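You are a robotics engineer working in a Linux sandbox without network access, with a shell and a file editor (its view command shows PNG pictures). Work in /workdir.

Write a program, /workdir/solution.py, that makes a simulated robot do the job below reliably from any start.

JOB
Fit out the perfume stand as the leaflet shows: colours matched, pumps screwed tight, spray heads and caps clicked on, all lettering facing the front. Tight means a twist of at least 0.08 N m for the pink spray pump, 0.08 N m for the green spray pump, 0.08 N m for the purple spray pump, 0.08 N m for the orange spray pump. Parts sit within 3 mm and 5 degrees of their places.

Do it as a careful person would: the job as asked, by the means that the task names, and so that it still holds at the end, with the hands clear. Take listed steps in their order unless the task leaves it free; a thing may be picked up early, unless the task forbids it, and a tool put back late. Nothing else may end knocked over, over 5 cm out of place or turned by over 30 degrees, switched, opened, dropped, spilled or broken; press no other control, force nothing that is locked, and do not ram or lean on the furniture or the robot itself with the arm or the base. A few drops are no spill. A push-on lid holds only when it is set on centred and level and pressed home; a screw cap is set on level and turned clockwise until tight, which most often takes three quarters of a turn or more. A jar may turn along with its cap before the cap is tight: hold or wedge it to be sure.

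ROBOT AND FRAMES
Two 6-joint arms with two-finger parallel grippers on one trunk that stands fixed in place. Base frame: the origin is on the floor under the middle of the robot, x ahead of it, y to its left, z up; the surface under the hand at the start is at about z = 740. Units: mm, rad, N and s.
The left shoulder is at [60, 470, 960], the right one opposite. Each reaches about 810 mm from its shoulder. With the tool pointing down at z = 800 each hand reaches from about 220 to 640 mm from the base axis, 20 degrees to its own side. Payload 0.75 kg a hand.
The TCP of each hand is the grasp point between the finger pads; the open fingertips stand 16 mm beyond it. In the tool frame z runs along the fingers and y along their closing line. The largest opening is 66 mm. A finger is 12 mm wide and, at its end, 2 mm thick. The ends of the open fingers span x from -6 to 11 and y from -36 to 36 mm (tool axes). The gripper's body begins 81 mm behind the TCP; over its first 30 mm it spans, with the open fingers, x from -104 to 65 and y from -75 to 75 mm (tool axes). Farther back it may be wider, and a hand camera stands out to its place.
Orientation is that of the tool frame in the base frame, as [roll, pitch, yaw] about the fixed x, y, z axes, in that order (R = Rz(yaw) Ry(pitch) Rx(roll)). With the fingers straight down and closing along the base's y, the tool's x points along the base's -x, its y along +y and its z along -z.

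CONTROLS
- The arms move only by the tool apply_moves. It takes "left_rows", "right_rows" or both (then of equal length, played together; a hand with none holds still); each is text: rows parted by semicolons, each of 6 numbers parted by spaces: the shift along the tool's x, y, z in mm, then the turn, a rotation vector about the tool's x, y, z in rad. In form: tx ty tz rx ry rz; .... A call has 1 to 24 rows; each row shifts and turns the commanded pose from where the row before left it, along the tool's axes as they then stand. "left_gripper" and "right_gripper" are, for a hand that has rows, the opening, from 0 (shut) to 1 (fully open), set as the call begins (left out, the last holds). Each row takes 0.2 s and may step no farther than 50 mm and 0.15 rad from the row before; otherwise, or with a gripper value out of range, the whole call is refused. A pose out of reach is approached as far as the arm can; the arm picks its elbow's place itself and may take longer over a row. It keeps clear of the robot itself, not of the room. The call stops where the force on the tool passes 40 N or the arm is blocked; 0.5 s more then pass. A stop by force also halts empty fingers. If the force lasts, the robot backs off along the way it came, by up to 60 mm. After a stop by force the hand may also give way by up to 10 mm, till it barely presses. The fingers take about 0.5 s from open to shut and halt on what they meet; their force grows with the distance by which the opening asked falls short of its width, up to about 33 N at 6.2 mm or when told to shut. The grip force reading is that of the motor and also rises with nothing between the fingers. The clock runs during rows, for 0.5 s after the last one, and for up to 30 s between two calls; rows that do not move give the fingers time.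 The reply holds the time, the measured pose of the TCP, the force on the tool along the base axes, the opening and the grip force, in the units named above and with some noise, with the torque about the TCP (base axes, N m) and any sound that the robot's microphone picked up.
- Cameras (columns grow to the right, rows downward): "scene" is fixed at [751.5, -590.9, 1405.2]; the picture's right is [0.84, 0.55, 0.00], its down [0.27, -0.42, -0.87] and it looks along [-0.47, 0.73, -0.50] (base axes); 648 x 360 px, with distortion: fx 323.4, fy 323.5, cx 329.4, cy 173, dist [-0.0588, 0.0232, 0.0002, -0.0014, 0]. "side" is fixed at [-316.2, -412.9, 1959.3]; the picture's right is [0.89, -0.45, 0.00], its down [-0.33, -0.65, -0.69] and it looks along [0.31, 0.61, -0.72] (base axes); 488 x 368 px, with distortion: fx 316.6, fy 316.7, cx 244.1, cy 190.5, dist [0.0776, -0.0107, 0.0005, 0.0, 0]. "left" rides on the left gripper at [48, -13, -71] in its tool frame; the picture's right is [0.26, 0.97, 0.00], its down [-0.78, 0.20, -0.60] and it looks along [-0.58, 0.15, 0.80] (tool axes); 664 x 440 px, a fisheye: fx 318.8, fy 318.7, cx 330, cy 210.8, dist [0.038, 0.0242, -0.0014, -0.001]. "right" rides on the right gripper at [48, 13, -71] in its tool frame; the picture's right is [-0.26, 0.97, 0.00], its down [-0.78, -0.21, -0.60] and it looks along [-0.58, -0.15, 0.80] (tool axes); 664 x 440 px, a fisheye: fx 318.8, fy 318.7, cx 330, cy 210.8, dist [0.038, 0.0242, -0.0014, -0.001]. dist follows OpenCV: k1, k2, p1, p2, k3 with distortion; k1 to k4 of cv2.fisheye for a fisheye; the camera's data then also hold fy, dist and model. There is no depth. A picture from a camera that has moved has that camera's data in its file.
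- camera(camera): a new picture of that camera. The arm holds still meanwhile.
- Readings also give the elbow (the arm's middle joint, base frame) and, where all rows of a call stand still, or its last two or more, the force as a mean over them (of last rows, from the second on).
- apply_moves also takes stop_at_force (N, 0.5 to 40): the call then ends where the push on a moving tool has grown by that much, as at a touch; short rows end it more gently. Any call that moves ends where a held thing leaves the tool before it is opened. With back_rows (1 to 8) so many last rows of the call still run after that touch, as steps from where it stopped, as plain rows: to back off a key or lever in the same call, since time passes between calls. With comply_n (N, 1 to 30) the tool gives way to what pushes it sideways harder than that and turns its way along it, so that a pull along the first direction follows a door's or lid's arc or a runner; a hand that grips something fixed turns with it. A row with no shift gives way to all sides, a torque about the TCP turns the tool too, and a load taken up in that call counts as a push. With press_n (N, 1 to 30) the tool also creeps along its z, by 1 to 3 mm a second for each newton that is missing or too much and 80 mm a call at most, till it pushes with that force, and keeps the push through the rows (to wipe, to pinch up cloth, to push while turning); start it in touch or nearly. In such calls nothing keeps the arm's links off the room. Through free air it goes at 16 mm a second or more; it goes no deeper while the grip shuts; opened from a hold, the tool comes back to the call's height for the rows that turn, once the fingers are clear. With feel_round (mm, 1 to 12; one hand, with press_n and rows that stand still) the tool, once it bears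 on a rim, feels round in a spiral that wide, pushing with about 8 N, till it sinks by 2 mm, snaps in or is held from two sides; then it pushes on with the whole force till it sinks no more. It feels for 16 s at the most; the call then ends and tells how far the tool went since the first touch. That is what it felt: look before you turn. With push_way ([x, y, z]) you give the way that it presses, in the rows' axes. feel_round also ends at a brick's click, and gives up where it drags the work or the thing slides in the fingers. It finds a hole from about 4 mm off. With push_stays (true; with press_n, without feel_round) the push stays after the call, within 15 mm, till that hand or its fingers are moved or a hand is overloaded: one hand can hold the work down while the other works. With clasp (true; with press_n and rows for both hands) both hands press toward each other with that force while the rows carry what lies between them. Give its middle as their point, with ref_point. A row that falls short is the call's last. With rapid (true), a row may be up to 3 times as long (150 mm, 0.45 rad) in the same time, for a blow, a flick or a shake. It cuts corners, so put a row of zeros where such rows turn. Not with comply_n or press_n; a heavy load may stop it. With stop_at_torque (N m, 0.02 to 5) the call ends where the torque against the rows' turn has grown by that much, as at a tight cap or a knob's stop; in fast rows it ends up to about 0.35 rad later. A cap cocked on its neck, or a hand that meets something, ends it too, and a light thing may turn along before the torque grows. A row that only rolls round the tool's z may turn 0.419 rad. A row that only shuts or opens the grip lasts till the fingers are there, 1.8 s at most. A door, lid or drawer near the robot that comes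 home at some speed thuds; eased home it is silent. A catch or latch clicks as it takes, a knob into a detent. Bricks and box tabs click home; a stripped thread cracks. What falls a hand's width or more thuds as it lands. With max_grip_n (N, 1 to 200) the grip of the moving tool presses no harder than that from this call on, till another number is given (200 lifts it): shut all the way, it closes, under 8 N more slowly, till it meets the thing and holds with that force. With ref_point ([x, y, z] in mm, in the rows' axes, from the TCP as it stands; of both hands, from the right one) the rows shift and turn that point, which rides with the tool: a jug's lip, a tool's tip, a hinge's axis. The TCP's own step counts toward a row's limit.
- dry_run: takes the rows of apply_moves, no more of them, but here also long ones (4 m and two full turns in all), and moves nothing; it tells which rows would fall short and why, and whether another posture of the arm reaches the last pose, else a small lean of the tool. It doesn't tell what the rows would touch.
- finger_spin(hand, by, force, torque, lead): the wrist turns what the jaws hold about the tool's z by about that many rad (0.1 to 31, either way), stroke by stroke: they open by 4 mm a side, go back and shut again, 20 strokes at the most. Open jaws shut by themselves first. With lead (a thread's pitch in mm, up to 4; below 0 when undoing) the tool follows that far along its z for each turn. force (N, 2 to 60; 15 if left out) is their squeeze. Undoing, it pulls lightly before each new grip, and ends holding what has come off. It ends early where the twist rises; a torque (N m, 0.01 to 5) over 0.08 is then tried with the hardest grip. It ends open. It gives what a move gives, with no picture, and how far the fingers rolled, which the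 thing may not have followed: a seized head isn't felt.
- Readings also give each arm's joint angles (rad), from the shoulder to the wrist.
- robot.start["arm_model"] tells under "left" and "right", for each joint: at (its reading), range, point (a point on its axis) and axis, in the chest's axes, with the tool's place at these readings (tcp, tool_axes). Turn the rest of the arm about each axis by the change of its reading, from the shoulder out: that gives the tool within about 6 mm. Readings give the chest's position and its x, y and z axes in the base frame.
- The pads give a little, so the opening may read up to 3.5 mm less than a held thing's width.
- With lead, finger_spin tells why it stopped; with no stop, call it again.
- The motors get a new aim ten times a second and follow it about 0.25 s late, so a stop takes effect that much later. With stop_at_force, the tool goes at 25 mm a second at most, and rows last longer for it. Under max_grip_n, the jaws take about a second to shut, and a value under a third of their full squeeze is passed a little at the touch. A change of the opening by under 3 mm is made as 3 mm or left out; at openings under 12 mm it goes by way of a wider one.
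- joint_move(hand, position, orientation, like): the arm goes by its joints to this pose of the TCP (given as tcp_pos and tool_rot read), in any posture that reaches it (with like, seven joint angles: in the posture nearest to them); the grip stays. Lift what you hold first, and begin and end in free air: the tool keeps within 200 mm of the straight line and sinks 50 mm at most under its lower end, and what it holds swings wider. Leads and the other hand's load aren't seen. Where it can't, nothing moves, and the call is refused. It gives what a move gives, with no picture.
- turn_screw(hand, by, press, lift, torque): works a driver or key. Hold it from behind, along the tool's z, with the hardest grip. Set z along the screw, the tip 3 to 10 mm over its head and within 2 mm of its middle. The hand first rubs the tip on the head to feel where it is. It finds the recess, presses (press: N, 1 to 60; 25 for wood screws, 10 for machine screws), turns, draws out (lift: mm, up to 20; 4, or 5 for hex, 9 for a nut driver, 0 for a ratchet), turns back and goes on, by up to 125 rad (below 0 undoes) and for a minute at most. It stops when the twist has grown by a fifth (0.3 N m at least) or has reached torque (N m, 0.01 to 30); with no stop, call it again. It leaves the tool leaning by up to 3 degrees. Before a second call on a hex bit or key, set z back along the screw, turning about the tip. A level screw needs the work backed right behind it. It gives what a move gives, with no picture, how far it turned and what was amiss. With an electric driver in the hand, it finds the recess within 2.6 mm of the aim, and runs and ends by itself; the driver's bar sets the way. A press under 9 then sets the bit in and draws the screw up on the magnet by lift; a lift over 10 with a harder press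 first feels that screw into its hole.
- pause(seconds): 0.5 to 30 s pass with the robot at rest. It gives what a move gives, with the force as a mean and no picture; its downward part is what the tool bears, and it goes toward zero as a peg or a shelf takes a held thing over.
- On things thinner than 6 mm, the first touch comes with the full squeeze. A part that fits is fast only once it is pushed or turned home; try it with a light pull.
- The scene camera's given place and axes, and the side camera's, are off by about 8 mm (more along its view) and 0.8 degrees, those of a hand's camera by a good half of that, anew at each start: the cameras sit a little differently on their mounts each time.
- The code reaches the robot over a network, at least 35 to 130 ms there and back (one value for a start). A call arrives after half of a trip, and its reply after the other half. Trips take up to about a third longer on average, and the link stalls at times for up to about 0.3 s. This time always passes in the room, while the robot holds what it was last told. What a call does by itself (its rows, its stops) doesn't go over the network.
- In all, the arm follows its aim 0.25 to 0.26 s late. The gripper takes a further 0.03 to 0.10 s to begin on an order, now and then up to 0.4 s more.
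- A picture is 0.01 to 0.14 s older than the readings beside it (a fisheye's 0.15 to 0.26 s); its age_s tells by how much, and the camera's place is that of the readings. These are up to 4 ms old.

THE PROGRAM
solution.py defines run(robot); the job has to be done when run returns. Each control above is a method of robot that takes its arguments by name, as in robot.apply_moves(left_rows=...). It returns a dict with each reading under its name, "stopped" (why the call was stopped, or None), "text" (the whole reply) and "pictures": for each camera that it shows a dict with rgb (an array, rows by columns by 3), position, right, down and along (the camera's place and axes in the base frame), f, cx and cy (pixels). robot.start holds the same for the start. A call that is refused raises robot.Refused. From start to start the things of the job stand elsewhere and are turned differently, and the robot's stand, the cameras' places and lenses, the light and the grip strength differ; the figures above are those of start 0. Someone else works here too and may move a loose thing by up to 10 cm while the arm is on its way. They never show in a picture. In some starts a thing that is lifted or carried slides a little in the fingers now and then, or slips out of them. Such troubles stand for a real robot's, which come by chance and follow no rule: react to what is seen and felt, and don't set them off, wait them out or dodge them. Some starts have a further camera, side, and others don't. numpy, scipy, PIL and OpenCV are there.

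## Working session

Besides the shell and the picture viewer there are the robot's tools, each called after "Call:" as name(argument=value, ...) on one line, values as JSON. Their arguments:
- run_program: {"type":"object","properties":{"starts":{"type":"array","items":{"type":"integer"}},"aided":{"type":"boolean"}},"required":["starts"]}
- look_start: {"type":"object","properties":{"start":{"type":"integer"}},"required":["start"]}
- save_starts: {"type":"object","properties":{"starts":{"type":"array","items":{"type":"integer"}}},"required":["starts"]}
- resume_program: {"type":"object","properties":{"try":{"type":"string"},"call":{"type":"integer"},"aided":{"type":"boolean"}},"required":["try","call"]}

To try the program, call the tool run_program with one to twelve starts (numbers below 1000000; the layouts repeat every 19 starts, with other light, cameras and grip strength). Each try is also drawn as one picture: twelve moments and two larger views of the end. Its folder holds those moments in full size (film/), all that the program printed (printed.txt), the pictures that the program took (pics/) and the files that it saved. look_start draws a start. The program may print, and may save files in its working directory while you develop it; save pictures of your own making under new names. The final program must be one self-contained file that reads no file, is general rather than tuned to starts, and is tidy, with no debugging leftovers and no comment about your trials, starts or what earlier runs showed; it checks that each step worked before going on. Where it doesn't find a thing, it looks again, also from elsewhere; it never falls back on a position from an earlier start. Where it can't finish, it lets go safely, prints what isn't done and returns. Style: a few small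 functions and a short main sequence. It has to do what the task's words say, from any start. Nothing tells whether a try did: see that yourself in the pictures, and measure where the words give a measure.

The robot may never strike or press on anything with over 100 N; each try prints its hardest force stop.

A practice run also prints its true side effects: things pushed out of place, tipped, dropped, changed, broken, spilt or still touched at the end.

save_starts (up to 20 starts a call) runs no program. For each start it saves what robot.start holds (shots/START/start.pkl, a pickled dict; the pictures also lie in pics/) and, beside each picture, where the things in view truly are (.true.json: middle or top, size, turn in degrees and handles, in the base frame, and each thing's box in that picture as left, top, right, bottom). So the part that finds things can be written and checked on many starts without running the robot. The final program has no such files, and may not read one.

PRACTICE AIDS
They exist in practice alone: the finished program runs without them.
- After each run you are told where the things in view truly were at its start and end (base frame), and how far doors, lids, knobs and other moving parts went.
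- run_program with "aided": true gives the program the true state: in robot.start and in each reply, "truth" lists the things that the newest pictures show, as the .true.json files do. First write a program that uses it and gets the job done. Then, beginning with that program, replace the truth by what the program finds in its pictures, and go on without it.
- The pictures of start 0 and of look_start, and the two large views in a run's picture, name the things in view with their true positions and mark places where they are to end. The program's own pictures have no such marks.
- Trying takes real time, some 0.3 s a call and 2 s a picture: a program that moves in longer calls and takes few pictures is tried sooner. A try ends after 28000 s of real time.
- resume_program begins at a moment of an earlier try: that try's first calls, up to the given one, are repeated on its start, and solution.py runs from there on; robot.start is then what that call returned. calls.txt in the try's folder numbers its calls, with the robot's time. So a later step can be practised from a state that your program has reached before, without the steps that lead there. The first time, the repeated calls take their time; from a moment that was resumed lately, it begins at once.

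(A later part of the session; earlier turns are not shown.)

Call:
run_program(starts=[95,96,97,98,99,100,101,103,104,105,106,113], aided=true)

```text
start 95: the program ran to its end; ended at 1079 s after 653 calls; force stops 0; side effects: none; picture: runs/022_start95/film.png
truly, at the start (base frame, mm): tester stand middle [395.0, 93.0, 755.0], turned 110.0 degrees; pink perfume bottle middle [543.0, 400.0, 775.0], turned -121.0 degrees; green perfume bottle middle [356.0, 369.0, 783.0], turned -77.0 degrees; purple perfume bottle middle [480.0, 330.0, 783.0], turned 9.0 degrees; orange perfume bottle middle [368.0, 310.0, 783.0], turned -134.0 degrees; name plate middle [315.0, 358.0, 760.0], turned -91.0 degrees; pink spray pump middle [490.0, -138.0, 791.0], turned -90.0 degrees; pink spray head middle [350.0, -228.0, 755.0], turned -90.0 degrees; pink perfume cap middle [415.0, -183.0, 767.0], turned -90.0 degrees; green spray pump middle [490.0, -228.0, 791.0], turned -90.0 degrees; green spray head middle [350.0, -93.0, 755.0], turned -90.0 degrees; green perfume cap middle [415.0, -138.0, 767.0], turned -90.0 degrees; purple spray pump middle [490.0, -93.0, 791.0], turned -90.0 degrees; purple spray head middle [350.0, -182.0, 755.0], turned -90.0 degrees; purple perfume cap middle [415.0, -228.0, 767.0], turned -90.0 degrees; orange spray pump middle [490.0, -183.0, 791.0], turned -90.0 degrees
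truly, at the end (base frame, mm): tester stand middle [395.0, 93.0, 755.0], turned 110.0 degrees; pink perfume bottle middle [413.0, 8.0, 785.0], turned 108.0 degrees; green perfume bottle middle [394.0, 62.0, 785.0], turned 110.0 degrees; purple perfume bottle middle [375.0, 116.0, 785.0], turned 109.0 degrees; orange perfume bottle middle [356.0, 169.0, 785.0], turned 110.0 degrees; name plate middle [422.0, 102.0, 772.0], turned 110.0 degrees; pink spray pump middle [413.0, 8.0, 798.0], turned 95.0 degrees; pink perfume cap middle [413.0, 8.0, 829.0], turned -93.0 degrees; green spray pump middle [394.0, 62.0, 798.0], turned 131.0 degrees; green perfume cap middle [394.0, 62.0, 829.0], turned -84.0 degrees; purple spray pump middle [375.0, 116.0, 798.0], turned 135.0 degrees; purple perfume cap middle [375.0, 116.0, 829.0], turned -7.0 degrees; orange spray pump middle [356.0, 169.0, 798.0], turned 158.0 degrees; orange perfume cap middle [356.0, 169.0, 829.0], turned 108.0 degrees; bottle board middle [400.0, 357.0, 748.0], turned -91.0 degrees; blue towel middle [426.0, -636.0, 745.0], its own corners [[420.0, -691.0, 748.0], [291.0, -805.0, 743.0], [533.0, -807.0, 743.0], [579.0, -509.0, 743.0]], 72% lying open
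Not done: nothing

start 96: the program ran to its end; ended at 1543 s after 948 calls; force stops 0; side effects: none; picture: runs/022_start96/film.png
truly, at the start (base frame, mm): tester stand middle [416.0, 142.0, 755.0], turned -108.0 degrees; pink perfume bottle middle [561.0, 455.0, 775.0], turned 112.0 degrees; green perfume bottle middle [415.0, 447.0, 783.0], turned -123.0 degrees; purple perfume bottle middle [453.0, 358.0, 783.0], turned -132.0 degrees; orange perfume bottle middle [346.0, 313.0, 783.0], turned -26.0 degrees; name plate middle [277.0, 388.0, 760.0], turned -95.0 degrees; pink spray pump middle [440.0, -87.0, 791.0], turned -90.0 degrees; pink spray head middle [300.0, -177.0, 755.0], turned -90.0 degrees; pink perfume cap middle [365.0, -132.0, 767.0], turned -90.0 degrees; green spray pump middle [440.0, -177.0, 791.0], turned -90.0 degrees; green spray head middle [300.0, -42.0, 755.0], turned -90.0 degrees; green perfume cap middle [365.0, -87.0, 767.0], turned -90.0 degrees; purple spray pump middle [440.0, -42.0, 791.0], turned -90.0 degrees; purple spray head middle [300.0, -132.0, 755.0], turned -90.0 degrees; purple perfume cap middle [365.0, -177.0, 767.0], turned -90.0 degrees; orange spray pump middle [440.0, -132.0, 791.0], turned -90.0 degrees
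truly, at the end (base frame, mm): tester stand middle [415.0, 142.0, 755.0], turned -108.0 degrees; pink perfume bottle middle [453.0, 219.0, 785.0], turned -110.0 degrees; green perfume bottle middle [435.0, 165.0, 785.0], turned -109.0 degrees; purple perfume bottle middle [417.0, 112.0, 785.0], turned -108.0 degrees; orange perfume bottle middle [399.0, 57.0, 785.0], turned -109.0 degrees; name plate middle [388.0, 151.0, 772.0], turned -108.0 degrees; pink spray pump middle [453.0, 219.0, 798.0], turned 84.0 degrees; pink spray head middle [259.0, 13.0, 747.0], turned -74.0 degrees; pink perfume cap middle [364.0, -132.0, 767.0], turned -90.0 degrees; green spray pump middle [435.0, 165.0, 798.0], turned 86.0 degrees; green perfume cap middle [435.0, 165.0, 829.0], turned -70.0 degrees; purple perfume cap middle [417.0, 112.0, 829.0], turned -135.0 degrees; orange perfume cap middle [399.0, 57.0, 829.0], turned -86.0 degrees; blue towel middle [376.0, -586.0, 745.0], its own corners [[371.0, -641.0, 748.0], [241.0, -755.0, 743.0], [483.0, -757.0, 743.0], [529.0, -459.0, 743.0]], 72% lying open; bottle board middle [359.0, 382.0, 748.0], turned -95.0 degrees; serum bottle middle [375.0, -824.0, 783.0], turned -90.0 degrees
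the fingers did not close well on the green pump
the fingers did not close well on the green pump
the pink head is not where it was
the pink head is not to be seen
the pink head is not to be seen
the pink head is not to be seen
the pink head is not to be seen
the pink head is not to be seen
the pink head is not to be seen
the pink head is not to be seen
Not done: pink head, pink cap

start 97: the program ran to its end; ended at 1801 s after 1085 calls; force stops 0; side effects: none; picture: runs/022_start97/film.png
truly, at the start (base frame, mm): tester stand middle [498.0, 52.0, 755.0], turned 85.0 degrees; pink perfume bottle middle [642.0, 319.0, 775.0], turned -39.0 degrees; green perfume bottle middle [379.0, 408.0, 756.0], turned 121.0 degrees; purple perfume bottle middle [544.0, 229.0, 783.0], turned -68.0 degrees; orange perfume bottle middle [447.0, 218.0, 783.0], turned -4.0 degrees; name plate middle [362.0, 268.0, 760.0], turned -89.0 degrees; pink spray pump middle [540.0, -187.0, 791.0], turned -90.0 degrees; pink spray head middle [400.0, -278.0, 755.0], turned -90.0 degrees; pink perfume cap middle [465.0, -233.0, 767.0], turned -90.0 degrees; green spray pump middle [540.0, -278.0, 791.0], turned -90.0 degrees; green spray head middle [400.0, -143.0, 755.0], turned -90.0 degrees; green perfume cap middle [465.0, -188.0, 767.0], turned -90.0 degrees; purple spray pump middle [540.0, -143.0, 791.0], turned -90.0 degrees; purple spray head middle [400.0, -233.0, 755.0], turned -90.0 degrees; purple perfume cap middle [481.0, -294.0, 761.0], turned 149.0 degrees; orange spray pump middle [540.0, -233.0, 791.0], turned -90.0 degrees
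truly, at the end (base frame, mm): tester stand middle [498.0, 52.0, 755.0], turned 85.0 degrees; pink perfume bottle middle [479.0, -31.0, 785.0], turned 85.0 degrees; green perfume bottle middle [484.0, 25.0, 785.0], turned 85.0 degrees; purple perfume bottle middle [489.0, 82.0, 785.0], turned 85.0 degrees; orange perfume bottle middle [494.0, 138.0, 785.0], turned 84.0 degrees; name plate middle [362.0, 268.0, 760.0], turned -89.0 degrees; pink spray pump middle [479.0, -31.0, 798.0], turned 107.0 degrees; pink perfume cap middle [479.0, -31.0, 829.0], turned -69.0 degrees; green spray pump middle [484.0, 25.0, 798.0], turned 159.0 degrees; green perfume cap middle [484.0, 25.0, 829.0], turned -125.0 degrees; purple spray pump middle [489.0, 82.0, 798.0], turned 163.0 degrees; purple perfume cap middle [489.0, 82.0, 829.0], turned 99.0 degrees; orange spray pump middle [494.0, 138.0, 798.0], turned 153.0 degrees; orange perfume cap middle [494.0, 138.0, 829.0], turned -1.0 degrees; pump board middle [473.0, -213.0, 771.0], turned -88.0 degrees; perfume stand leaflet middle [715.0, 49.0, 873.0], turned -90.0 degrees
the right hand finds no free way
the right arm was stopped in row 6 (right hand): the held thing left the tool; the commanded pose is now the measured one
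the pink cap is not to be seen
the fingers did not close well on the purple cap
the orange cap is not where it was
the pink cap is not to be seen
the pink cap is not to be seen
the pink cap is not to be seen
the pink cap is not to be seen

start 98: the program ran to its end; ended at 1042 s after 672 calls; force stops 0; side effects: none; picture: runs/022_start98/film.png
truly, at the start (base frame, mm): tester stand middle [323.0, -9.0, 755.0], turned -113.0 degrees; pink perfume bottle middle [481.0, 287.0, 775.0], turned 153.0 degrees; green perfume bottle middle [269.0, 273.0, 783.0], turned 46.0 degrees; purple perfume bottle middle [394.0, 189.0, 783.0], turned -95.0 degrees; orange perfume bottle middle [248.0, 102.0, 756.0], turned -22.0 degrees; name plate middle [235.0, 231.0, 760.0], turned -86.0 degrees; pink spray pump middle [390.0, -238.0, 791.0], turned -90.0 degrees; pink spray head middle [249.0, -346.0, 755.0], turned -115.0 degrees; pink perfume cap middle [315.0, -283.0, 767.0], turned -90.0 degrees; green spray pump middle [390.0, -328.0, 791.0], turned -90.0 degrees; green spray head middle [250.0, -193.0, 755.0], turned -90.0 degrees; green perfume cap middle [315.0, -238.0, 767.0], turned -90.0 degrees; purple spray pump middle [390.0, -193.0, 791.0], turned -90.0 degrees; purple spray head middle [250.0, -283.0, 755.0], turned -90.0 degrees; purple perfume cap middle [315.0, -328.0, 767.0], turned -90.0 degrees; orange spray pump middle [390.0, -283.0, 791.0], turned -90.0 degrees
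truly, at the end (base frame, mm): tester stand middle [323.0, -9.0, 755.0], turned -113.0 degrees; pink perfume bottle middle [368.0, 65.0, 785.0], turned -113.0 degrees; green perfume bottle middle [345.0, 12.0, 785.0], turned -115.0 degrees; purple perfume bottle middle [322.0, -40.0, 785.0], turned -113.0 degrees; orange perfume bottle middle [300.0, -92.0, 785.0], turned -113.0 degrees; name plate middle [297.0, 3.0, 772.0], turned -113.0 degrees; pink spray pump middle [368.0, 65.0, 798.0], turned 122.0 degrees; pink perfume cap middle [368.0, 65.0, 829.0], turned -118.0 degrees; green spray pump middle [345.0, 12.0, 798.0], turned 137.0 degrees; green perfume cap middle [345.0, 12.0, 829.0], turned -70.0 degrees; purple spray pump middle [322.0, -40.0, 798.0], turned 113.0 degrees; purple perfume cap middle [322.0, -40.0, 829.0], turned -47.0 degrees; orange spray pump middle [300.0, -92.0, 798.0], turned 126.0 degrees; orange perfume cap middle [300.0, -92.0, 829.0], turned -78.0 degrees; pump board middle [319.0, -261.0, 771.0], turned -90.0 degrees; blue towel middle [326.0, -736.0, 745.0], its own corners [[320.0, -791.0, 748.0], [191.0, -905.0, 743.0], [433.0, -907.0, 743.0], [479.0, -609.0, 743.0]], 72% lying open
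Not done: nothing

start 99: the program ran to its end; ended at 1307 s after 859 calls; force stops 0; side effects: none; picture: runs/022_start99/film.png
truly, at the start (base frame, mm): tester stand middle [320.0, -74.0, 755.0], turned -90.0 degrees; pink perfume bottle middle [411.0, 70.0, 775.0], turned -166.0 degrees; green perfume bottle middle [344.0, 259.0, 783.0], turned 49.0 degrees; purple perfume bottle middle [397.0, 147.0, 783.0], turned -95.0 degrees; orange perfume bottle middle [298.0, 179.0, 783.0], turned -176.0 degrees; name plate middle [216.0, 220.0, 760.0], turned -98.0 degrees; pink spray pump middle [375.0, -290.0, 791.0], turned -93.0 degrees; pink spray head middle [231.0, -373.0, 755.0], turned -93.0 degrees; pink perfume cap middle [298.0, -331.0, 767.0], turned -93.0 degrees; green spray pump middle [371.0, -380.0, 791.0], turned -93.0 degrees; green spray head middle [237.0, -238.0, 755.0], turned -93.0 degrees; green perfume cap middle [300.0, -286.0, 767.0], turned -93.0 degrees; purple spray pump middle [377.0, -245.0, 791.0], turned -93.0 degrees; purple spray head middle [233.0, -328.0, 755.0], turned -93.0 degrees; purple perfume cap middle [296.0, -376.0, 767.0], turned -93.0 degrees; orange spray pump middle [373.0, -335.0, 791.0], turned -93.0 degrees
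truly, at the end (base frame, mm): tester stand middle [320.0, -76.0, 755.0], turned -89.0 degrees; pink perfume bottle middle [330.0, 10.0, 785.0], turned -89.0 degrees; green perfume bottle middle [331.0, -48.0, 785.0], turned -89.0 degrees; purple perfume bottle middle [332.0, -104.0, 785.0], turned -90.0 degrees; orange perfume bottle middle [332.0, -161.0, 785.0], turned -90.0 degrees; name plate middle [291.0, -77.0, 772.0], turned -89.0 degrees; pink spray pump middle [330.0, 10.0, 798.0], turned 118.0 degrees; pink perfume cap middle [330.0, 10.0, 829.0], turned -82.0 degrees; green spray pump middle [331.0, -48.0, 798.0], turned 135.0 degrees; green perfume cap middle [331.0, -48.0, 829.0], turned -85.0 degrees; purple spray pump middle [332.0, -104.0, 798.0], turned 97.0 degrees; purple perfume cap middle [332.0, -104.0, 829.0], turned -48.0 degrees; orange spray pump middle [332.0, -161.0, 798.0], turned 120.0 degrees; orange perfume cap middle [332.0, -161.0, 829.0], turned -97.0 degrees; pump board middle [302.0, -310.0, 771.0], turned -93.0 degrees; bottle board middle [299.0, 209.0, 748.0], turned -98.0 degrees
the right arm was stopped in row 21 (right hand): the held thing left the tool; the commanded pose is now the measured one
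the right arm was stopped in row 6 (right hand): the held thing left the tool; the commanded pose is now the measured one
the right arm was stopped in row 15 (right hand): the held thing left the tool; the commanded pose is now the measured one
the right arm was stopped in row 7 (right hand): the held thing left the tool; the commanded pose is now the measured one
the right arm was stopped in row 20 (right hand): the held thing left the tool; the commanded pose is now the measured one
the right arm was stopped in row 8 (right hand): the held thing left the tool; the commanded pose is now the measured one
the right arm was stopped in row 17 (right hand): the held thing left the tool; the commanded pose is now the measured one
Not done: nothing

start 100: the program crashed; ended at 999 s after 659 calls; force stops 0; side effects: pf rose head is still touched; picture: runs/022_start100/film.png
truly, at the start (base frame, mm): tester stand middle [367.0, 44.0, 755.0], turned -95.0 degrees; pink perfume bottle middle [490.0, 370.0, 756.0], turned 100.0 degrees; green perfume bottle middle [280.0, 343.0, 783.0], turned -80.0 degrees; purple perfume bottle middle [425.0, 235.0, 783.0], turned 143.0 degrees; orange perfume bottle middle [278.0, 187.0, 756.0], turned -24.0 degrees; name plate middle [236.0, 309.0, 760.0], turned -91.0 degrees; pink spray pump middle [384.0, -175.0, 791.0], turned -88.0 degrees; pink spray head middle [236.0, -276.0, 755.0], turned -38.0 degrees; pink perfume cap middle [310.0, -222.0, 767.0], turned -88.0 degrees; green spray pump middle [387.0, -265.0, 791.0], turned -88.0 degrees; green spray head middle [243.0, -134.0, 755.0], turned -88.0 degrees; green perfume cap middle [309.0, -177.0, 767.0], turned -88.0 degrees; purple spray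 pump middle [383.0, -130.0, 791.0], turned -88.0 degrees; purple spray head middle [245.0, -224.0, 755.0], turned -88.0 degrees; purple perfume cap middle [312.0, -267.0, 767.0], turned -88.0 degrees; orange spray pump middle [385.0, -220.0, 791.0], turned -88.0 degrees
truly, at the end (base frame, mm): tester stand middle [367.0, 44.0, 755.0], turned -95.0 degrees; pink perfume bottle middle [384.0, 129.0, 785.0], turned -94.0 degrees; green perfume bottle middle [380.0, 71.0, 785.0], turned -97.0 degrees; purple perfume bottle middle [375.0, 14.0, 785.0], turned -96.0 degrees; orange perfume bottle middle [371.0, -42.0, 785.0], turned -97.0 degrees; name plate middle [236.0, 309.0, 760.0], turned -91.0 degrees; pink spray pump middle [384.0, 129.0, 798.0], turned 61.0 degrees; pink spray head middle [377.0, 115.0, 1220.0], turned -83.0 degrees; pink perfume cap middle [307.0, -225.0, 767.0], turned -89.0 degrees; green spray pump middle [380.0, 71.0, 798.0], turned 65.0 degrees; green spray head middle [240.0, -136.0, 755.0], turned -89.0 degrees; green perfume cap middle [306.0, -180.0, 767.0], turned -89.0 degrees; purple spray pump middle [375.0, 14.0, 798.0], turned 95.0 degrees; purple spray head middle [242.0, -226.0, 755.0], turned -89.0 degrees; purple perfume cap middle [308.0, -270.0, 767.0], turned -89.0 degrees; orange spray head middle [241.0, -181.0, 755.0], turned -89.0 degrees
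ad down
there is no place to set the pink head down
there is no place to set the pink head down
there is no place to set the pink head down
there is no place to set the pink head down
there is no place to set the pink head down
there is no place to set the pink head down
there is no place to set the pink head down
there is no place to set the pink head down
the right hand cannot reach there
the right hand cannot reach there
the right hand cannot reach there
the right hand cannot reach there
the right hand cannot reach there
the right hand cannot reach there
the right hand cannot reach there
the right hand cannot reach there
the right hand cannot reach there
solution.py:983: RuntimeWarning: invalid value encountered in cast
  i, j = np.moveaxis(np.clip(cells(spots) + 0.5, 0, np.subtract(MAP_SIZE, 1)).astype(int), -1, 0)
Traceback (most recent call last):
  File "solution.py", line 1837, in run
    try: _run(Spy(robot))
         ~~~~^^^^^^^^^^^^
  File "solution.py", line 1783, in run
    part.mishaps += not attempt(bench, work_on, part)
                        ~~~~~~~^^^^^^^^^^^^^^^^^^^^^^
  File "solution.py", line 1768, in attempt
    step(bench, *arguments)
    ~~~~^^^^^^^^^^^^^^^^^^^
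  File "solution.py", line 1752, in work_on
    recover(bench)
    ~~~~~~~^^^^^^^
  File "solution.py", line 1727, in recover
    bench.rise(arm, 30)
    ~~~~~~~~~~^^^^^^^^^
  File "solution.py", line 1127, in rise
    goals = [shift(z=up) @ tool for up in np.linspace(self.clearance(tool, arm.opening, least), 0, 9)]
                                                      ~~~~~~~~~~~~~~^^^^^^^^^^^^^^^^^^^^^^^^^^
  File "solution.py", line 1122, in clearance
    return max(least, -float(self.room().headroom(tool, opening, self.load())))
                             ~~~~~~~~~~~~~~~~~~~~^^^^^^^^^^^^^^^^^^^^^^^^^^^^
  File "solution.py", line 989, in headroom
    return self.gap(self.easy, poses, points) - 5 if close else self.gap(self.wide, poses, points) - 15
                                                                ~~~~~~~~^^^^^^^^^^^^^^^^^^^^^^^^^^
  File "solution.py", line 984, in gap
    return (spots[..., 2] - heights[i, j]).min(-1)
                            ~~~~~~~^^^^^^
IndexError: index -9223372036854775808 is out of bounds for axis 0 with size 550

start 101: the program ran to its end; ended at 1269 s after 801 calls; force stops 0; side effects: none; picture: runs/022_start101/film.png
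truly, at the start (base frame, mm): tester stand middle [353.0, -57.0, 755.0], turned -86.0 degrees; pink perfume bottle middle [504.0, 207.0, 775.0], turned 107.0 degrees; green perfume bottle middle [297.0, 248.0, 783.0], turned 85.0 degrees; purple perfume bottle middle [484.0, 93.0, 756.0], turned 29.0 degrees; orange perfume bottle middle [335.0, 158.0, 783.0], turned -88.0 degrees; name plate middle [260.0, 181.0, 760.0], turned -81.0 degrees; pink spray pump middle [429.0, -287.0, 791.0], turned -93.0 degrees; pink spray head middle [284.0, -368.0, 755.0], turned -93.0 degrees; pink perfume cap middle [351.0, -327.0, 767.0], turned -93.0 degrees; green spray pump middle [423.0, -376.0, 791.0], turned -93.0 degrees; green spray head middle [291.0, -234.0, 755.0], turned -93.0 degrees; green perfume cap middle [354.0, -282.0, 767.0], turned -93.0 degrees; purple spray pump middle [431.0, -242.0, 791.0], turned -93.0 degrees; purple spray head middle [286.0, -324.0, 755.0], turned -93.0 degrees; purple perfume cap middle [331.0, -386.0, 761.0], turned -176.0 degrees; orange spray pump middle [426.0, -332.0, 791.0], turned -93.0 degrees
truly, at the end (base frame, mm): tester stand middle [353.0, -57.0, 755.0], turned -86.0 degrees; pink perfume bottle middle [358.0, 29.0, 785.0], turned -86.0 degrees; green perfume bottle middle [361.0, -28.0, 785.0], turned -86.0 degrees; purple perfume bottle middle [365.0, -84.0, 785.0], turned -87.0 degrees; orange perfume bottle middle [369.0, -141.0, 785.0], turned -86.0 degrees; name plate middle [324.0, -59.0, 772.0], turned -86.0 degrees; pink spray pump middle [358.0, 29.0, 798.0], turned 118.0 degrees; pink spray head middle [358.0, 29.0, 835.0], turned 88.0 degrees; pink perfume cap middle [358.0, 29.0, 829.0], turned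 -80.0 degrees; green spray pump middle [361.0, -28.0, 798.0], turned 134.0 degrees; green spray head middle [361.0, -28.0, 835.0], turned -81.0 degrees; green perfume cap middle [361.0, -28.0, 829.0], turned -60.0 degrees; purple spray pump middle [365.0, -84.0, 798.0], turned 98.0 degrees; purple spray head middle [365.0, -84.0, 835.0], turned -73.0 degrees; purple perfume cap middle [365.0, -84.0, 829.0], turned 107.0 degrees; orange spray pump middle [369.0, -141.0, 798.0], turned 117.0 degrees
Not done: nothing

start 103: the program ran to its end; ended at 1275 s after 774 calls; force stops 0; side effects: none; picture: runs/022_start103/film.png
truly, at the start (base frame, mm): tester stand middle [427.0, 81.0, 755.0], turned -74.0 degrees; pink perfume bottle middle [608.0, 402.0, 775.0], turned -72.0 degrees; green perfume bottle middle [404.0, 400.0, 783.0], turned -104.0 degrees; purple perfume bottle middle [509.0, 216.0, 756.0], turned 94.0 degrees; orange perfume bottle middle [404.0, 266.0, 783.0], turned 111.0 degrees; name plate middle [331.0, 339.0, 760.0], turned -89.0 degrees; pink spray pump middle [490.0, -138.0, 791.0], turned -90.0 degrees; pink spray head middle [366.0, -238.0, 755.0], turned 59.0 degrees; pink perfume cap middle [415.0, -183.0, 767.0], turned -90.0 degrees; green spray pump middle [490.0, -228.0, 791.0], turned -90.0 degrees; green spray head middle [350.0, -93.0, 755.0], turned -90.0 degrees; green perfume cap middle [415.0, -138.0, 767.0], turned -90.0 degrees; purple spray pump middle [490.0, -93.0, 791.0], turned -90.0 degrees; purple spray head middle [350.0, -183.0, 755.0], turned -90.0 degrees; purple perfume cap middle [415.0, -228.0, 767.0], turned -90.0 degrees; orange spray pump middle [490.0, -183.0, 791.0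], turned -90.0 degrees
truly, at the end (base frame, mm): tester stand middle [427.0, 81.0, 755.0], turned -74.0 degrees; pink perfume bottle middle [413.0, 167.0, 785.0], turned -74.0 degrees; green perfume bottle middle [429.0, 112.0, 785.0], turned -74.0 degrees; purple perfume bottle middle [445.0, 57.0, 785.0], turned -74.0 degrees; orange perfume bottle middle [461.0, 2.0, 785.0], turned -74.0 degrees; name plate middle [399.0, 73.0, 772.0], turned -74.0 degrees; pink spray pump middle [413.0, 167.0, 798.0], turned 167.0 degrees; pink spray head middle [413.0, 167.0, 835.0], turned 101.0 degrees; pink perfume cap middle [413.0, 167.0, 829.0], turned -46.0 degrees; green spray pump middle [429.0, 112.0, 798.0], turned 165.0 degrees; green spray head middle [429.0, 112.0, 835.0], turned -77.0 degrees; green perfume cap middle [429.0, 112.0, 829.0], turned -107.0 degrees; purple spray pump middle [445.0, 57.0, 798.0], turned 131.0 degrees; purple spray head middle [445.0, 57.0, 835.0], turned 89.0 degrees; purple perfume cap middle [445.0, 57.0, 829.0], turned -14.0 degrees; orange spray pump middle [461.0, 2.0, 798.0], turned 109.0 degrees
Not done: nothing

start 104: the program ran to its end; ended at 1572 s after 1037 calls; force stops 0; side effects: none; picture: runs/022_start104/film.png
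truly, at the start (base frame, mm): tester stand middle [475.0, 56.0, 755.0], turned -98.0 degrees; pink perfume bottle middle [639.0, 304.0, 775.0], turned 159.0 degrees; green perfume bottle middle [422.0, 346.0, 783.0], turned 11.0 degrees; purple perfume bottle middle [602.0, 220.0, 756.0], turned 49.0 degrees; orange perfume bottle middle [429.0, 280.0, 783.0], turned -107.0 degrees; name plate middle [366.0, 326.0, 760.0], turned -100.0 degrees; pink spray pump middle [483.0, -172.0, 761.0], turned -142.0 degrees; pink spray head middle [394.0, -261.0, 755.0], turned -160.0 degrees; pink perfume cap middle [444.0, -214.0, 767.0], turned -92.0 degrees; green spray pump middle [518.0, -261.0, 791.0], turned -92.0 degrees; green spray head middle [382.0, -122.0, 755.0], turned -92.0 degrees; green perfume cap middle [446.0, -169.0, 767.0], turned -92.0 degrees; purple spray pump middle [522.0, -126.0, 791.0], turned -92.0 degrees; purple spray head middle [379.0, -212.0, 755.0], turned -92.0 degrees; purple perfume cap middle [443.0, -259.0, 767.0], turned -92.0 degrees; orange spray pump middle [519.0, -216.0, 791.0], turned -92.0 degrees
truly, at the end (base frame, mm): tester stand middle [475.0, 56.0, 755.0], turned -98.0 degrees; pink perfume bottle middle [499.0, 139.0, 785.0], turned -99.0 degrees; green perfume bottle middle [489.0, 82.0, 785.0], turned -98.0 degrees; purple perfume bottle middle [481.0, 26.0, 785.0], turned -98.0 degrees; orange perfume bottle middle [474.0, -30.0, 785.0], turned -98.0 degrees; name plate middle [446.0, 59.0, 772.0], turned -99.0 degrees; pink spray pump middle [499.0, 139.0, 798.0], turned -50.0 degrees; pink perfume cap middle [499.0, 139.0, 829.0], turned -76.0 degrees; green spray pump middle [489.0, 82.0, 798.0], turned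 150.0 degrees; green perfume cap middle [489.0, 82.0, 829.0], turned -112.0 degrees; purple spray pump middle [481.0, 26.0, 798.0], turned 114.0 degrees; purple perfume cap middle [481.0, 26.0, 829.0], turned -20.0 degrees; orange spray pump middle [474.0, -30.0, 798.0], turned 113.0 degrees; orange perfume cap middle [474.0, -30.0, 829.0], turned -94.0 degrees; bottle board middle [448.0, 312.0, 748.0], turned -100.0 degrees; blue towel middle [476.0, -686.0, 745.0], its own corners [[471.0, -741.0, 748.0], [341.0, -855.0, 743.0], [583.0, -857.0, 743.0], [629.0, -558.0, 743.0]], 72% lying open
the orange bottle does not go into its seat
Not done: nothing

start 105: the program ran to its end; ended at 1496 s after 959 calls; force stops 0; side effects: none; picture: runs/022_start105/film.png
truly, at the start (base frame, mm): tester stand middle [316.0, 55.0, 755.0], turned -140.0 degrees; pink perfume bottle middle [401.0, 330.0, 783.0], turned 121.0 degrees; green perfume bottle middle [291.0, 401.0, 756.0], turned 167.0 degrees; purple perfume bottle middle [445.0, 247.0, 756.0], turned -89.0 degrees; orange perfume bottle middle [243.0, 300.0, 783.0], turned 79.0 degrees; name plate middle [209.0, 286.0, 760.0], turned -92.0 degrees; pink spray pump middle [390.0, -188.0, 791.0], turned -90.0 degrees; pink spray head middle [250.0, -278.0, 755.0], turned -90.0 degrees; pink perfume cap middle [315.0, -233.0, 767.0], turned -90.0 degrees; green spray pump middle [390.0, -278.0, 791.0], turned -90.0 degrees; green spray head middle [250.0, -143.0, 755.0], turned -90.0 degrees; green perfume cap middle [315.0, -188.0, 767.0], turned -90.0 degrees; purple spray pump middle [356.0, -112.0, 753.0], turned 156.0 degrees; purple spray head middle [250.0, -233.0, 755.0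], turned -90.0 degrees; purple perfume cap middle [315.0, -278.0, 767.0], turned -90.0 degrees; orange spray pump middle [390.0, -233.0, 791.0], turned -90.0 degrees
truly, at the end (base frame, mm): tester stand middle [316.0, 55.0, 755.0], turned -140.0 degrees; pink perfume bottle middle [388.0, 102.0, 785.0], turned -140.0 degrees; green perfume bottle middle [344.0, 65.0, 785.0], turned -140.0 degrees; purple perfume bottle middle [301.0, 28.0, 785.0], turned -140.0 degrees; orange perfume bottle middle [258.0, -9.0, 785.0], turned -141.0 degrees; name plate middle [297.0, 76.0, 772.0], turned -140.0 degrees; pink spray pump middle [388.0, 102.0, 798.0], turned 65.0 degrees; pink perfume cap middle [388.0, 102.0, 829.0], turned -122.0 degrees; green spray pump middle [344.0, 65.0, 798.0], turned 109.0 degrees; green perfume cap middle [344.0, 65.0, 829.0], turned -110.0 degrees; purple spray pump middle [301.0, 28.0, 798.0], turned 28.0 degrees; purple perfume cap middle [301.0, 28.0, 829.0], turned -56.0 degrees; orange spray pump middle [258.0, -9.0, 798.0], turned 127.0 degrees; orange perfume cap middle [258.0, -9.0, 829.0], turned -75.0 degrees; blue towel middle [326.0, -686.0, 745.0], its own corners [[320.0, -741.0, 748.0], [191.0, -855.0, 743.0], [433.0, -857.0, 743.0], [479.0, -559.0, 743.0]], 72% lying open; bottle board middle [293.0, 284.0, 748.0], turned -92.0 degrees
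Not done: nothing

start 106: the program ran to its end; ended at 1336 s after 796 calls; force stops 0; side effects: none; picture: runs/022_start106/film.png
truly, at the start (base frame, mm): tester stand middle [452.0, 92.0, 755.0], turned 102.0 degrees; pink perfume bottle middle [643.0, 391.0, 775.0], turned 45.0 degrees; green perfume bottle middle [376.0, 419.0, 783.0], turned -176.0 degrees; purple perfume bottle middle [491.0, 254.0, 756.0], turned -153.0 degrees; orange perfume bottle middle [383.0, 301.0, 783.0], turned -142.0 degrees; name plate middle [313.0, 327.0, 760.0], turned -74.0 degrees; pink spray pump middle [474.0, -141.0, 791.0], turned -91.0 degrees; pink spray head middle [333.0, -229.0, 755.0], turned -91.0 degrees; pink perfume cap middle [398.0, -185.0, 767.0], turned -91.0 degrees; green spray pump middle [473.0, -231.0, 791.0], turned -91.0 degrees; green spray head middle [335.0, -94.0, 755.0], turned -91.0 degrees; green perfume cap middle [399.0, -140.0, 767.0], turned -91.0 degrees; purple spray pump middle [447.0, -92.0, 763.0], turned -113.0 degrees; purple spray head middle [333.0, -184.0, 755.0], turned -91.0 degrees; purple perfume cap middle [398.0, -230.0, 767.0], turned -91.0 degrees; orange spray pump middle [473.0, -186.0, 791.0], turned -91.0 degrees
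truly, at the end (base frame, mm): tester stand middle [452.0, 92.0, 755.0], turned 102.0 degrees; pink perfume bottle middle [459.0, 6.0, 785.0], turned 101.0 degrees; green perfume bottle middle [448.0, 62.0, 785.0], turned 102.0 degrees; purple perfume bottle middle [436.0, 118.0, 785.0], turned 102.0 degrees; orange perfume bottle middle [424.0, 173.0, 785.0], turned 102.0 degrees; name plate middle [481.0, 98.0, 772.0], turned 102.0 degrees; pink spray pump middle [459.0, 6.0, 798.0], turned 90.0 degrees; pink perfume cap middle [459.0, 6.0, 829.0], turned -113.0 degrees; green spray pump middle [448.0, 62.0, 798.0], turned 147.0 degrees; green perfume cap middle [448.0, 62.0, 829.0], turned -123.0 degrees; purple spray pump middle [452.0, -93.0, 761.0], turned -42.0 degrees; purple spray head middle [334.0, -184.0, 755.0], turned -91.0 degrees; purple perfume cap middle [398.0, -230.0, 767.0], turned -91.0 degrees; orange spray pump middle [424.0, 173.0, 798.0], turned -176.0 degrees; orange perfume cap middle [424.0, 173.0, 829.0], turned -114.0 degrees; bottle board middle [394.0, 351.0, 748.0], turned -74.0 degrees
the purple pump cannot be carried to its place
the purple pump cannot be carried to its place
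the purple pump cannot be carried to its place
the purple pump cannot be carried to its place
the purple pump cannot be carried to its place
the purple pump cannot be carried to its place
the purple pump cannot be carried to its place
the purple pump cannot be carried to its place
Not done: purple pump, purple head, purple cap

start 113: the program ran to its end; ended at 1181 s after 746 calls; force stops 0; side effects: none; picture: runs/022_start113/film.png
truly, at the start (base frame, mm): tester stand middle [344.0, -81.0, 755.0], turned 159.0 degrees; pink perfume bottle middle [472.0, 82.0, 775.0], turned 165.0 degrees; green perfume bottle middle [327.0, 84.0, 756.0], turned 82.0 degrees; purple perfume bottle middle [510.0, 283.0, 756.0], turned -69.0 degrees; orange perfume bottle middle [336.0, 240.0, 783.0], turned 128.0 degrees; name plate middle [263.0, 215.0, 760.0], turned -95.0 degrees; pink spray pump middle [432.0, -278.0, 791.0], turned -89.0 degrees; pink spray head middle [294.0, -371.0, 755.0], turned -89.0 degrees; pink perfume cap middle [358.0, -325.0, 767.0], turned -89.0 degrees; green spray pump middle [434.0, -368.0, 791.0], turned -89.0 degrees; green spray head middle [283.0, -228.0, 755.0], turned -137.0 degrees; green perfume cap middle [357.0, -280.0, 767.0], turned -89.0 degrees; purple spray pump middle [432.0, -233.0, 791.0], turned -89.0 degrees; purple spray head middle [293.0, -326.0, 755.0], turned -89.0 degrees; purple perfume cap middle [359.0, -370.0, 767.0], turned -89.0 degrees; orange spray pump middle [433.0, -323.0, 791.0], turned -89.0 degrees
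truly, at the end (base frame, mm): tester stand middle [344.0, -81.0, 755.0], turned 159.0 degrees; pink perfume bottle middle [421.0, -122.0, 785.0], turned 159.0 degrees; green perfume bottle middle [367.0, -101.0, 785.0], turned 158.0 degrees; purple perfume bottle middle [314.0, -80.0, 785.0], turned 159.0 degrees; orange perfume bottle middle [260.0, -60.0, 785.0], turned 159.0 degrees; name plate middle [360.0, -56.0, 777.0], turned 159.0 degrees; pink spray pump middle [421.0, -122.0, 798.0], turned 106.0 degrees; pink spray head middle [421.0, -122.0, 835.0], turned -68.0 degrees; pink perfume cap middle [421.0, -122.0, 829.0], turned -93.0 degrees; green spray pump middle [367.0, -101.0, 798.0], turned 128.0 degrees; green spray head middle [367.0, -101.0, 835.0], turned -132.0 degrees; green perfume cap middle [367.0, -101.0, 829.0], turned -70.0 degrees; purple spray pump middle [314.0, -80.0, 798.0], turned 137.0 degrees; purple spray head middle [314.0, -80.0, 835.0], turned -62.0 degrees; purple perfume cap middle [314.0, -80.0, 829.0], turned -56.0 degrees; orange spray pump middle [260.0, -60.0, 798.0], turned 133.0 degrees
Not done: nothing
```

```bash
cd /workdir; echo == 100; grep -n "TRANSFER pink head" runs/022_start100/trace.txt; sed -n '/TRANSFER pink head/,$p' runs/022_start100/trace.txt | cut -c1-170 | head -40; echo == 113;  sed -n '/TRANSFER gold/,$p' runs/022_start113/trace.txt | cut -c1-200; echo; grep -h -A12 "wagged" runs/022_start{95,96,98,99,101,103,104,105,106}/trace.txt | grep -E "twists|push|plate" | cut -c1-170
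```

```text
== 100
303:c496 t805 v104 TRANSFER pink head right lean [40. 40.] True [380.96 128.38 829.39]
c496 t805 v104 TRANSFER pink head right lean [40. 40.] True [380.96 128.38 829.39]
c502 t820 v106 locate pink head [-5.08 -2.03  0.67] [-0.01 -0.01 -1.44] 1.97
c504 t823 v106 lead [-0.32  0.87 19.02]
c505 t825 v106 glide [  0.39  -0.89 -11.  ] [1.4  0.75 0.34]
c506 t826 v106 glide [-0.64 -0.55 -8.43] [ 0.2  -0.02  0.06]
c507 t828 v106 grip 12.10 25.00
c514 t844 v108 hold pink head [ 0.22 -0.34 -0.53] [0.34 4.33 0.  ] [0.85] 55 12.10
c514 t844 v108 stand [-0.29 -0.26 -0.04] [-0.02  0.01  0.05] 0.90 81
c514 t844 v108 stack pink pump [-0.   -0.3  -0.04] 0.64 0.87 52
c516 t846 v109 hold pink head [-0.12  0.16  0.58] [0.03 0.07 0.01] [0.4  0.37 0.37 0.3  0.37 0.37 0.37 0.37 0.17] 6 12.10
c517 t847 v109 lead [ 2.24  4.09 21.29]
c518 t849 v109 glide [-5.13 -3.26 -8.83] [ 0.57 -0.66 -1.07]
c519 t850 v109 glide [ -1.53  -1.28 -13.6 ] [-0.95 -0.07 -0.18]
c520 t851 v109 glide [ 3.13 -1.93 -7.34] [-0.32  2.05  3.7 ]
c521 t852 v109 push 9 7.45 (1.80 7.00 19.10) 0
c522 t855 v109 push 14 -4.56 (8.00 21.50 19.10) 0
c523 t857 v109 push 19 -4.32 (9.10 23.70 24.40) 0
c529 t863 v111 hold pink head [ 0.92  0.27 -1.15] [ 0.05 -0.89  0.01] [ 0.29  0.23  0.27  0.24  0.23  0.2   0.23  0.21 -0.1 ] 58 11.50
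c529 t863 v111 stand [ 0.38  0.25 -0.41] [-0.03 -0.   -0.06] 0.90 81
c529 t863 v111 stack pink pump [ 0.8   0.03 -0.56] 0.65 0.88 42
c531 t865 v112 hold pink head [ 0.76 -0.03 -1.31] [-0.   -0.62  0.  ] [ 0.33  0.23 -0.1   0.23  0.23 -0.1  -0.1  -0.1  -0.1 ] 0 11.50
c532 t866 v112 lead [ 2.77  2.13 18.  ]
c533 t867 v112 glide [ -6.1   -1.31 -13.48] [-0.71  1.22 -2.03]
c534 t868 v112 glide [ 2.93 -3.16 -4.08] [-1.   -0.42 -1.14]
c535 t868 v112 glide [1.25 1.87 1.37] [-0.56 -0.7  -1.04]
c536 t869 v112 glide [ 0.58  0.84 -2.42] [0.44 0.21 3.37]
c537 t871 v112 push 9 2.63 (1.50 5.10 14.10) 0
c538 t873 v112 push 14 1.85 (3.90 8.40 16.60) 0
c539 t875 v112 push 19 -0.22 (4.40 8.70 21.70) 0
c545 t881 v114 hold pink head [ -1.61   1.03 -11.85] [ -0.05 -21.86   0.  ] [ 0.43  0.43  0.33  0.35  0.2   0.32 -0.1   0.18  0.27] 57 11.50
c545 t881 v114 stand [0.15 0.18 0.19] [-0.02 -0.01  0.06] 0.93 82
c545 t881 v114 stack pink pump [-0.09  0.29  0.03] 0.62 0.98 44
c547 t884 v115 hold pink head [0.07 0.1  0.04] [ 0.04 -0.08 -0.03] [0.68] 19 11.50
c548 t885 v115 lead [-1.01 -1.63 18.45]
c549 t886 v115 glide [ 1.25  4.23 -5.06] [-0.71 -0.85 -1.98]
c550 t888 v115 glide [ 1.24  1.66 -6.08] [1.04 0.43 1.51]
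c551 t888 v115 glide [-4.64 -2.7  -7.42] [1.39 0.29 1.77]
c552 t889 v115 glide [-1.34 -0.54 -5.28] [1.33 0.77 5.21]
c558 t895 v117 hold pink head [-1.03  0.09 -0.93] [ 0.02 -1.21 -0.01] [0.83] 41 11.50
c558 t895 v117 stand [-1.14  0.09 -0.7 ] [-0.    0.01 -0.18] 0.96 47
== 113
c712 t1123 v148 TRANSFER gold plate left lean [14.96  4.  ] True [361.63 -56.09 753.22]
c717 t1134 v150 locate gold plate [-1.56  0.46 -1.64] [-0.01 -0.09  0.1 ] 2.17
c719 t1137 v150 lead [ 1.02 -1.39 16.68]
c720 t1138 v150 glide [ -2.46   5.84 -10.69] [ 0.65  0.26 -0.24]
c721 t1139 v150 glide [-2.28 -0.1  -7.74] [ 1.12 -0.33  0.71]
c722 t1141 v150 grip 2.20 21.00
c727 t1149 v152 stand [-0.03 -0.32 -0.66] [0.   0.01 0.04] 0.82 99
c730 t1152 v153 lead [ 1.44 -0.94 16.94]
c731 t1154 v153 glide [-2.26  2.53 -9.38] [-0.24 -0.41  1.11]
c732 t1155 v153 glide [  1.69   3.25 -11.26] [ 0.04 -0.62  2.16]
c733 t1156 v153 glide [-0.07  0.76 -2.71] [-0.53  0.25 -0.9 ]
c734 t1159 v153 wagged [ 3.04 -2.01 18.36]
c737 t1163 v153 twists (0.13 -0.12 0.11)
c738 t1164 v153 glide [ 0.27  2.42 -6.73] [-1.23  0.83 -0.43]
c739 t1165 v153 glide [ 0.73 -1.41 -7.66] [0.17 1.1  0.35]
c740 t1166 v153 push 3 -0.96 (-8.80 17.70 9.80) 0
c745 t1175 v154 plate 1 [0.55 0.62 0.51] ([ 3.18 -1.9   0.8 ] [ 4.08 -2.03  1.26] [ 2.3  -2.11  0.39]) 138 1.77
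c746 t1181 v154 END cpu 64.60 ()

c644 t1062 v131 twists (0.19 -0.27 0.11)
c647 t1066 v131 push 3 7.19 (-4.80 6.70 27.80) 2
c652 t1074 v132 plate 1 [0.74 0.61 0.62] ([-0.6  -0.87  0.36] [-0.57 -1.48  0.12] [-1.34 -0.36 -0.21]) 137 2.60
c939 t1526 v254 twists (0.27 -0.10 0.09)
c942 t1530 v254 push 3 5.74 (1.10 -5.10 20.90) 5
c947 t1540 v255 plate 1 [0.6  0.63 0.62] ([ 0.84  0.27 -0.12] [ 1.2   0.91 -0.4 ] [ 0.63 -0.37 -0.23]) 164 2.38
c663 t1025 v137 twists (0.11 -0.24 -0.03)
c666 t1029 v137 push 3 -0.93 (-3.40 -0.60 6.30) 0
c671 t1038 v138 plate 1 [0.73 0.46 0.53] ([-0.53 -0.29 -0.26] [-0.08  0.35 -0.67] [-0.57 -1.02 -0.88]) 161 2.09
c850 t1291 v170 twists (0.19 -0.26 0.00)
c853 t1294 v170 push 3 4.31 (-0.60 4.40 21.80) 0
c858 t1302 v171 plate 1 [0.61 0.59 0.54] ([ 1.03 -3.44 -0.17] [ 1.   -2.68 -0.26] [ 0.68 -3.32  0.2 ]) 156 2.12
c792 t1251 v159 twists (0.16 -0.23 0.07)
c795 t1255 v159 push 3 4.91 (-1.00 4.00 21.00) 0
c800 t1264 v160 plate 1 [0.61 0.55 0.58] ([-0.28  1.03 -0.21] [ 0.08  1.61 -0.85] [ 0.04  0.21 -0.76]) 158 2.27
c765 t1258 v151 twists (0.26 -0.24 0.06)
c768 t1262 v151 push 3 4.39 (-8.20 10.00 23.00) 3
c773 t1270 v152 plate 1 [0.59 0.59 0.64] ([-0.56 -0.8   0.43] [-0.49 -0.05 -0.1 ] [ 0.05 -1.67 -0.14]) 156 2.25
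c1028 t1556 v203 twists (0.18 -0.19 0.04)
c1031 t1560 v203 push 3 3.45 (-3.30 5.60 14.70) 3
c1036 t1567 v204 plate 1 [0.61 0.54 0.6 ] ([-0.24 -0.2  -0.45] [ 0.05  0.58 -0.78] [ 0.01 -0.83 -0.95]) 163 2.11
c888 t1392 v175 twists (0.09 -0.16 0.07)
c891 t1396 v175 push 3 4.38 (-5.80 9.00 22.40) 0
c896 t1404 v176 plate 1 [0.48 0.67 0.5 ] ([ 0.88 -0.92  0.36] [-0.19 -1.41  0.75] [ 1.89 -0.34  0.16]) 136 1.25
c896 t1404 v176 TRANSFER gold plate left lean [0.7 6. ] True [303.16  77.83 752.52]
c900 t1410 v178 locate gold plate [-0.13 -0.08  2.33] [ 0.01  0.02 -0.04] 1.34
c919 t1436 v181 twists (0.27 -0.17 0.07)
c922 t1440 v181 push 3 4.58 (-3.20 6.30 26.50) 0
c927 t1448 v182 plate 1 [0.46 0.69 0.53] ([ 1.71 -0.35  0.36] [-0.39 -1.55  0.85] [4.73 1.7  0.02]) 136 1.37
c927 t1448 v182 TRANSFER gold plate left lean [0.7 6. ] True [303.03  77.59 752.4 ]
c931 t1454 v184 locate gold plate [4.82 4.04 3.15] [-0.01  0.01 -0.15] 1.57
c950 t1480 v187 twists (0.11 -0.19 0.07)
c953 t1484 v187 push 3 2.24 (1.20 6.00 12.60) 0
c958 t1492 v188 plate 1 [0.68 0.6  0.54] ([ 0.32 -1.27  0.3 ] [ 1.03 -1.24 -0.32] [-0.06 -1.63  0.1 ]) 137 2.42
c769 t1291 v172 twists (0.06 -0.01 0.05)
c785 t1309 v175 twists (0.18 -0.21 0.06)
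c788 t1312 v175 push 3 0.05 (-15.70 16.90 10.80) 3
c794 t1326 v176 plate 1 [0.82 0.56 0.58] ([ 0.56 -0.49  0.2 ] [ 0.43 -1.44 -1.04] [ 0.28 -0.04 -0.61]) 195 1.74
```

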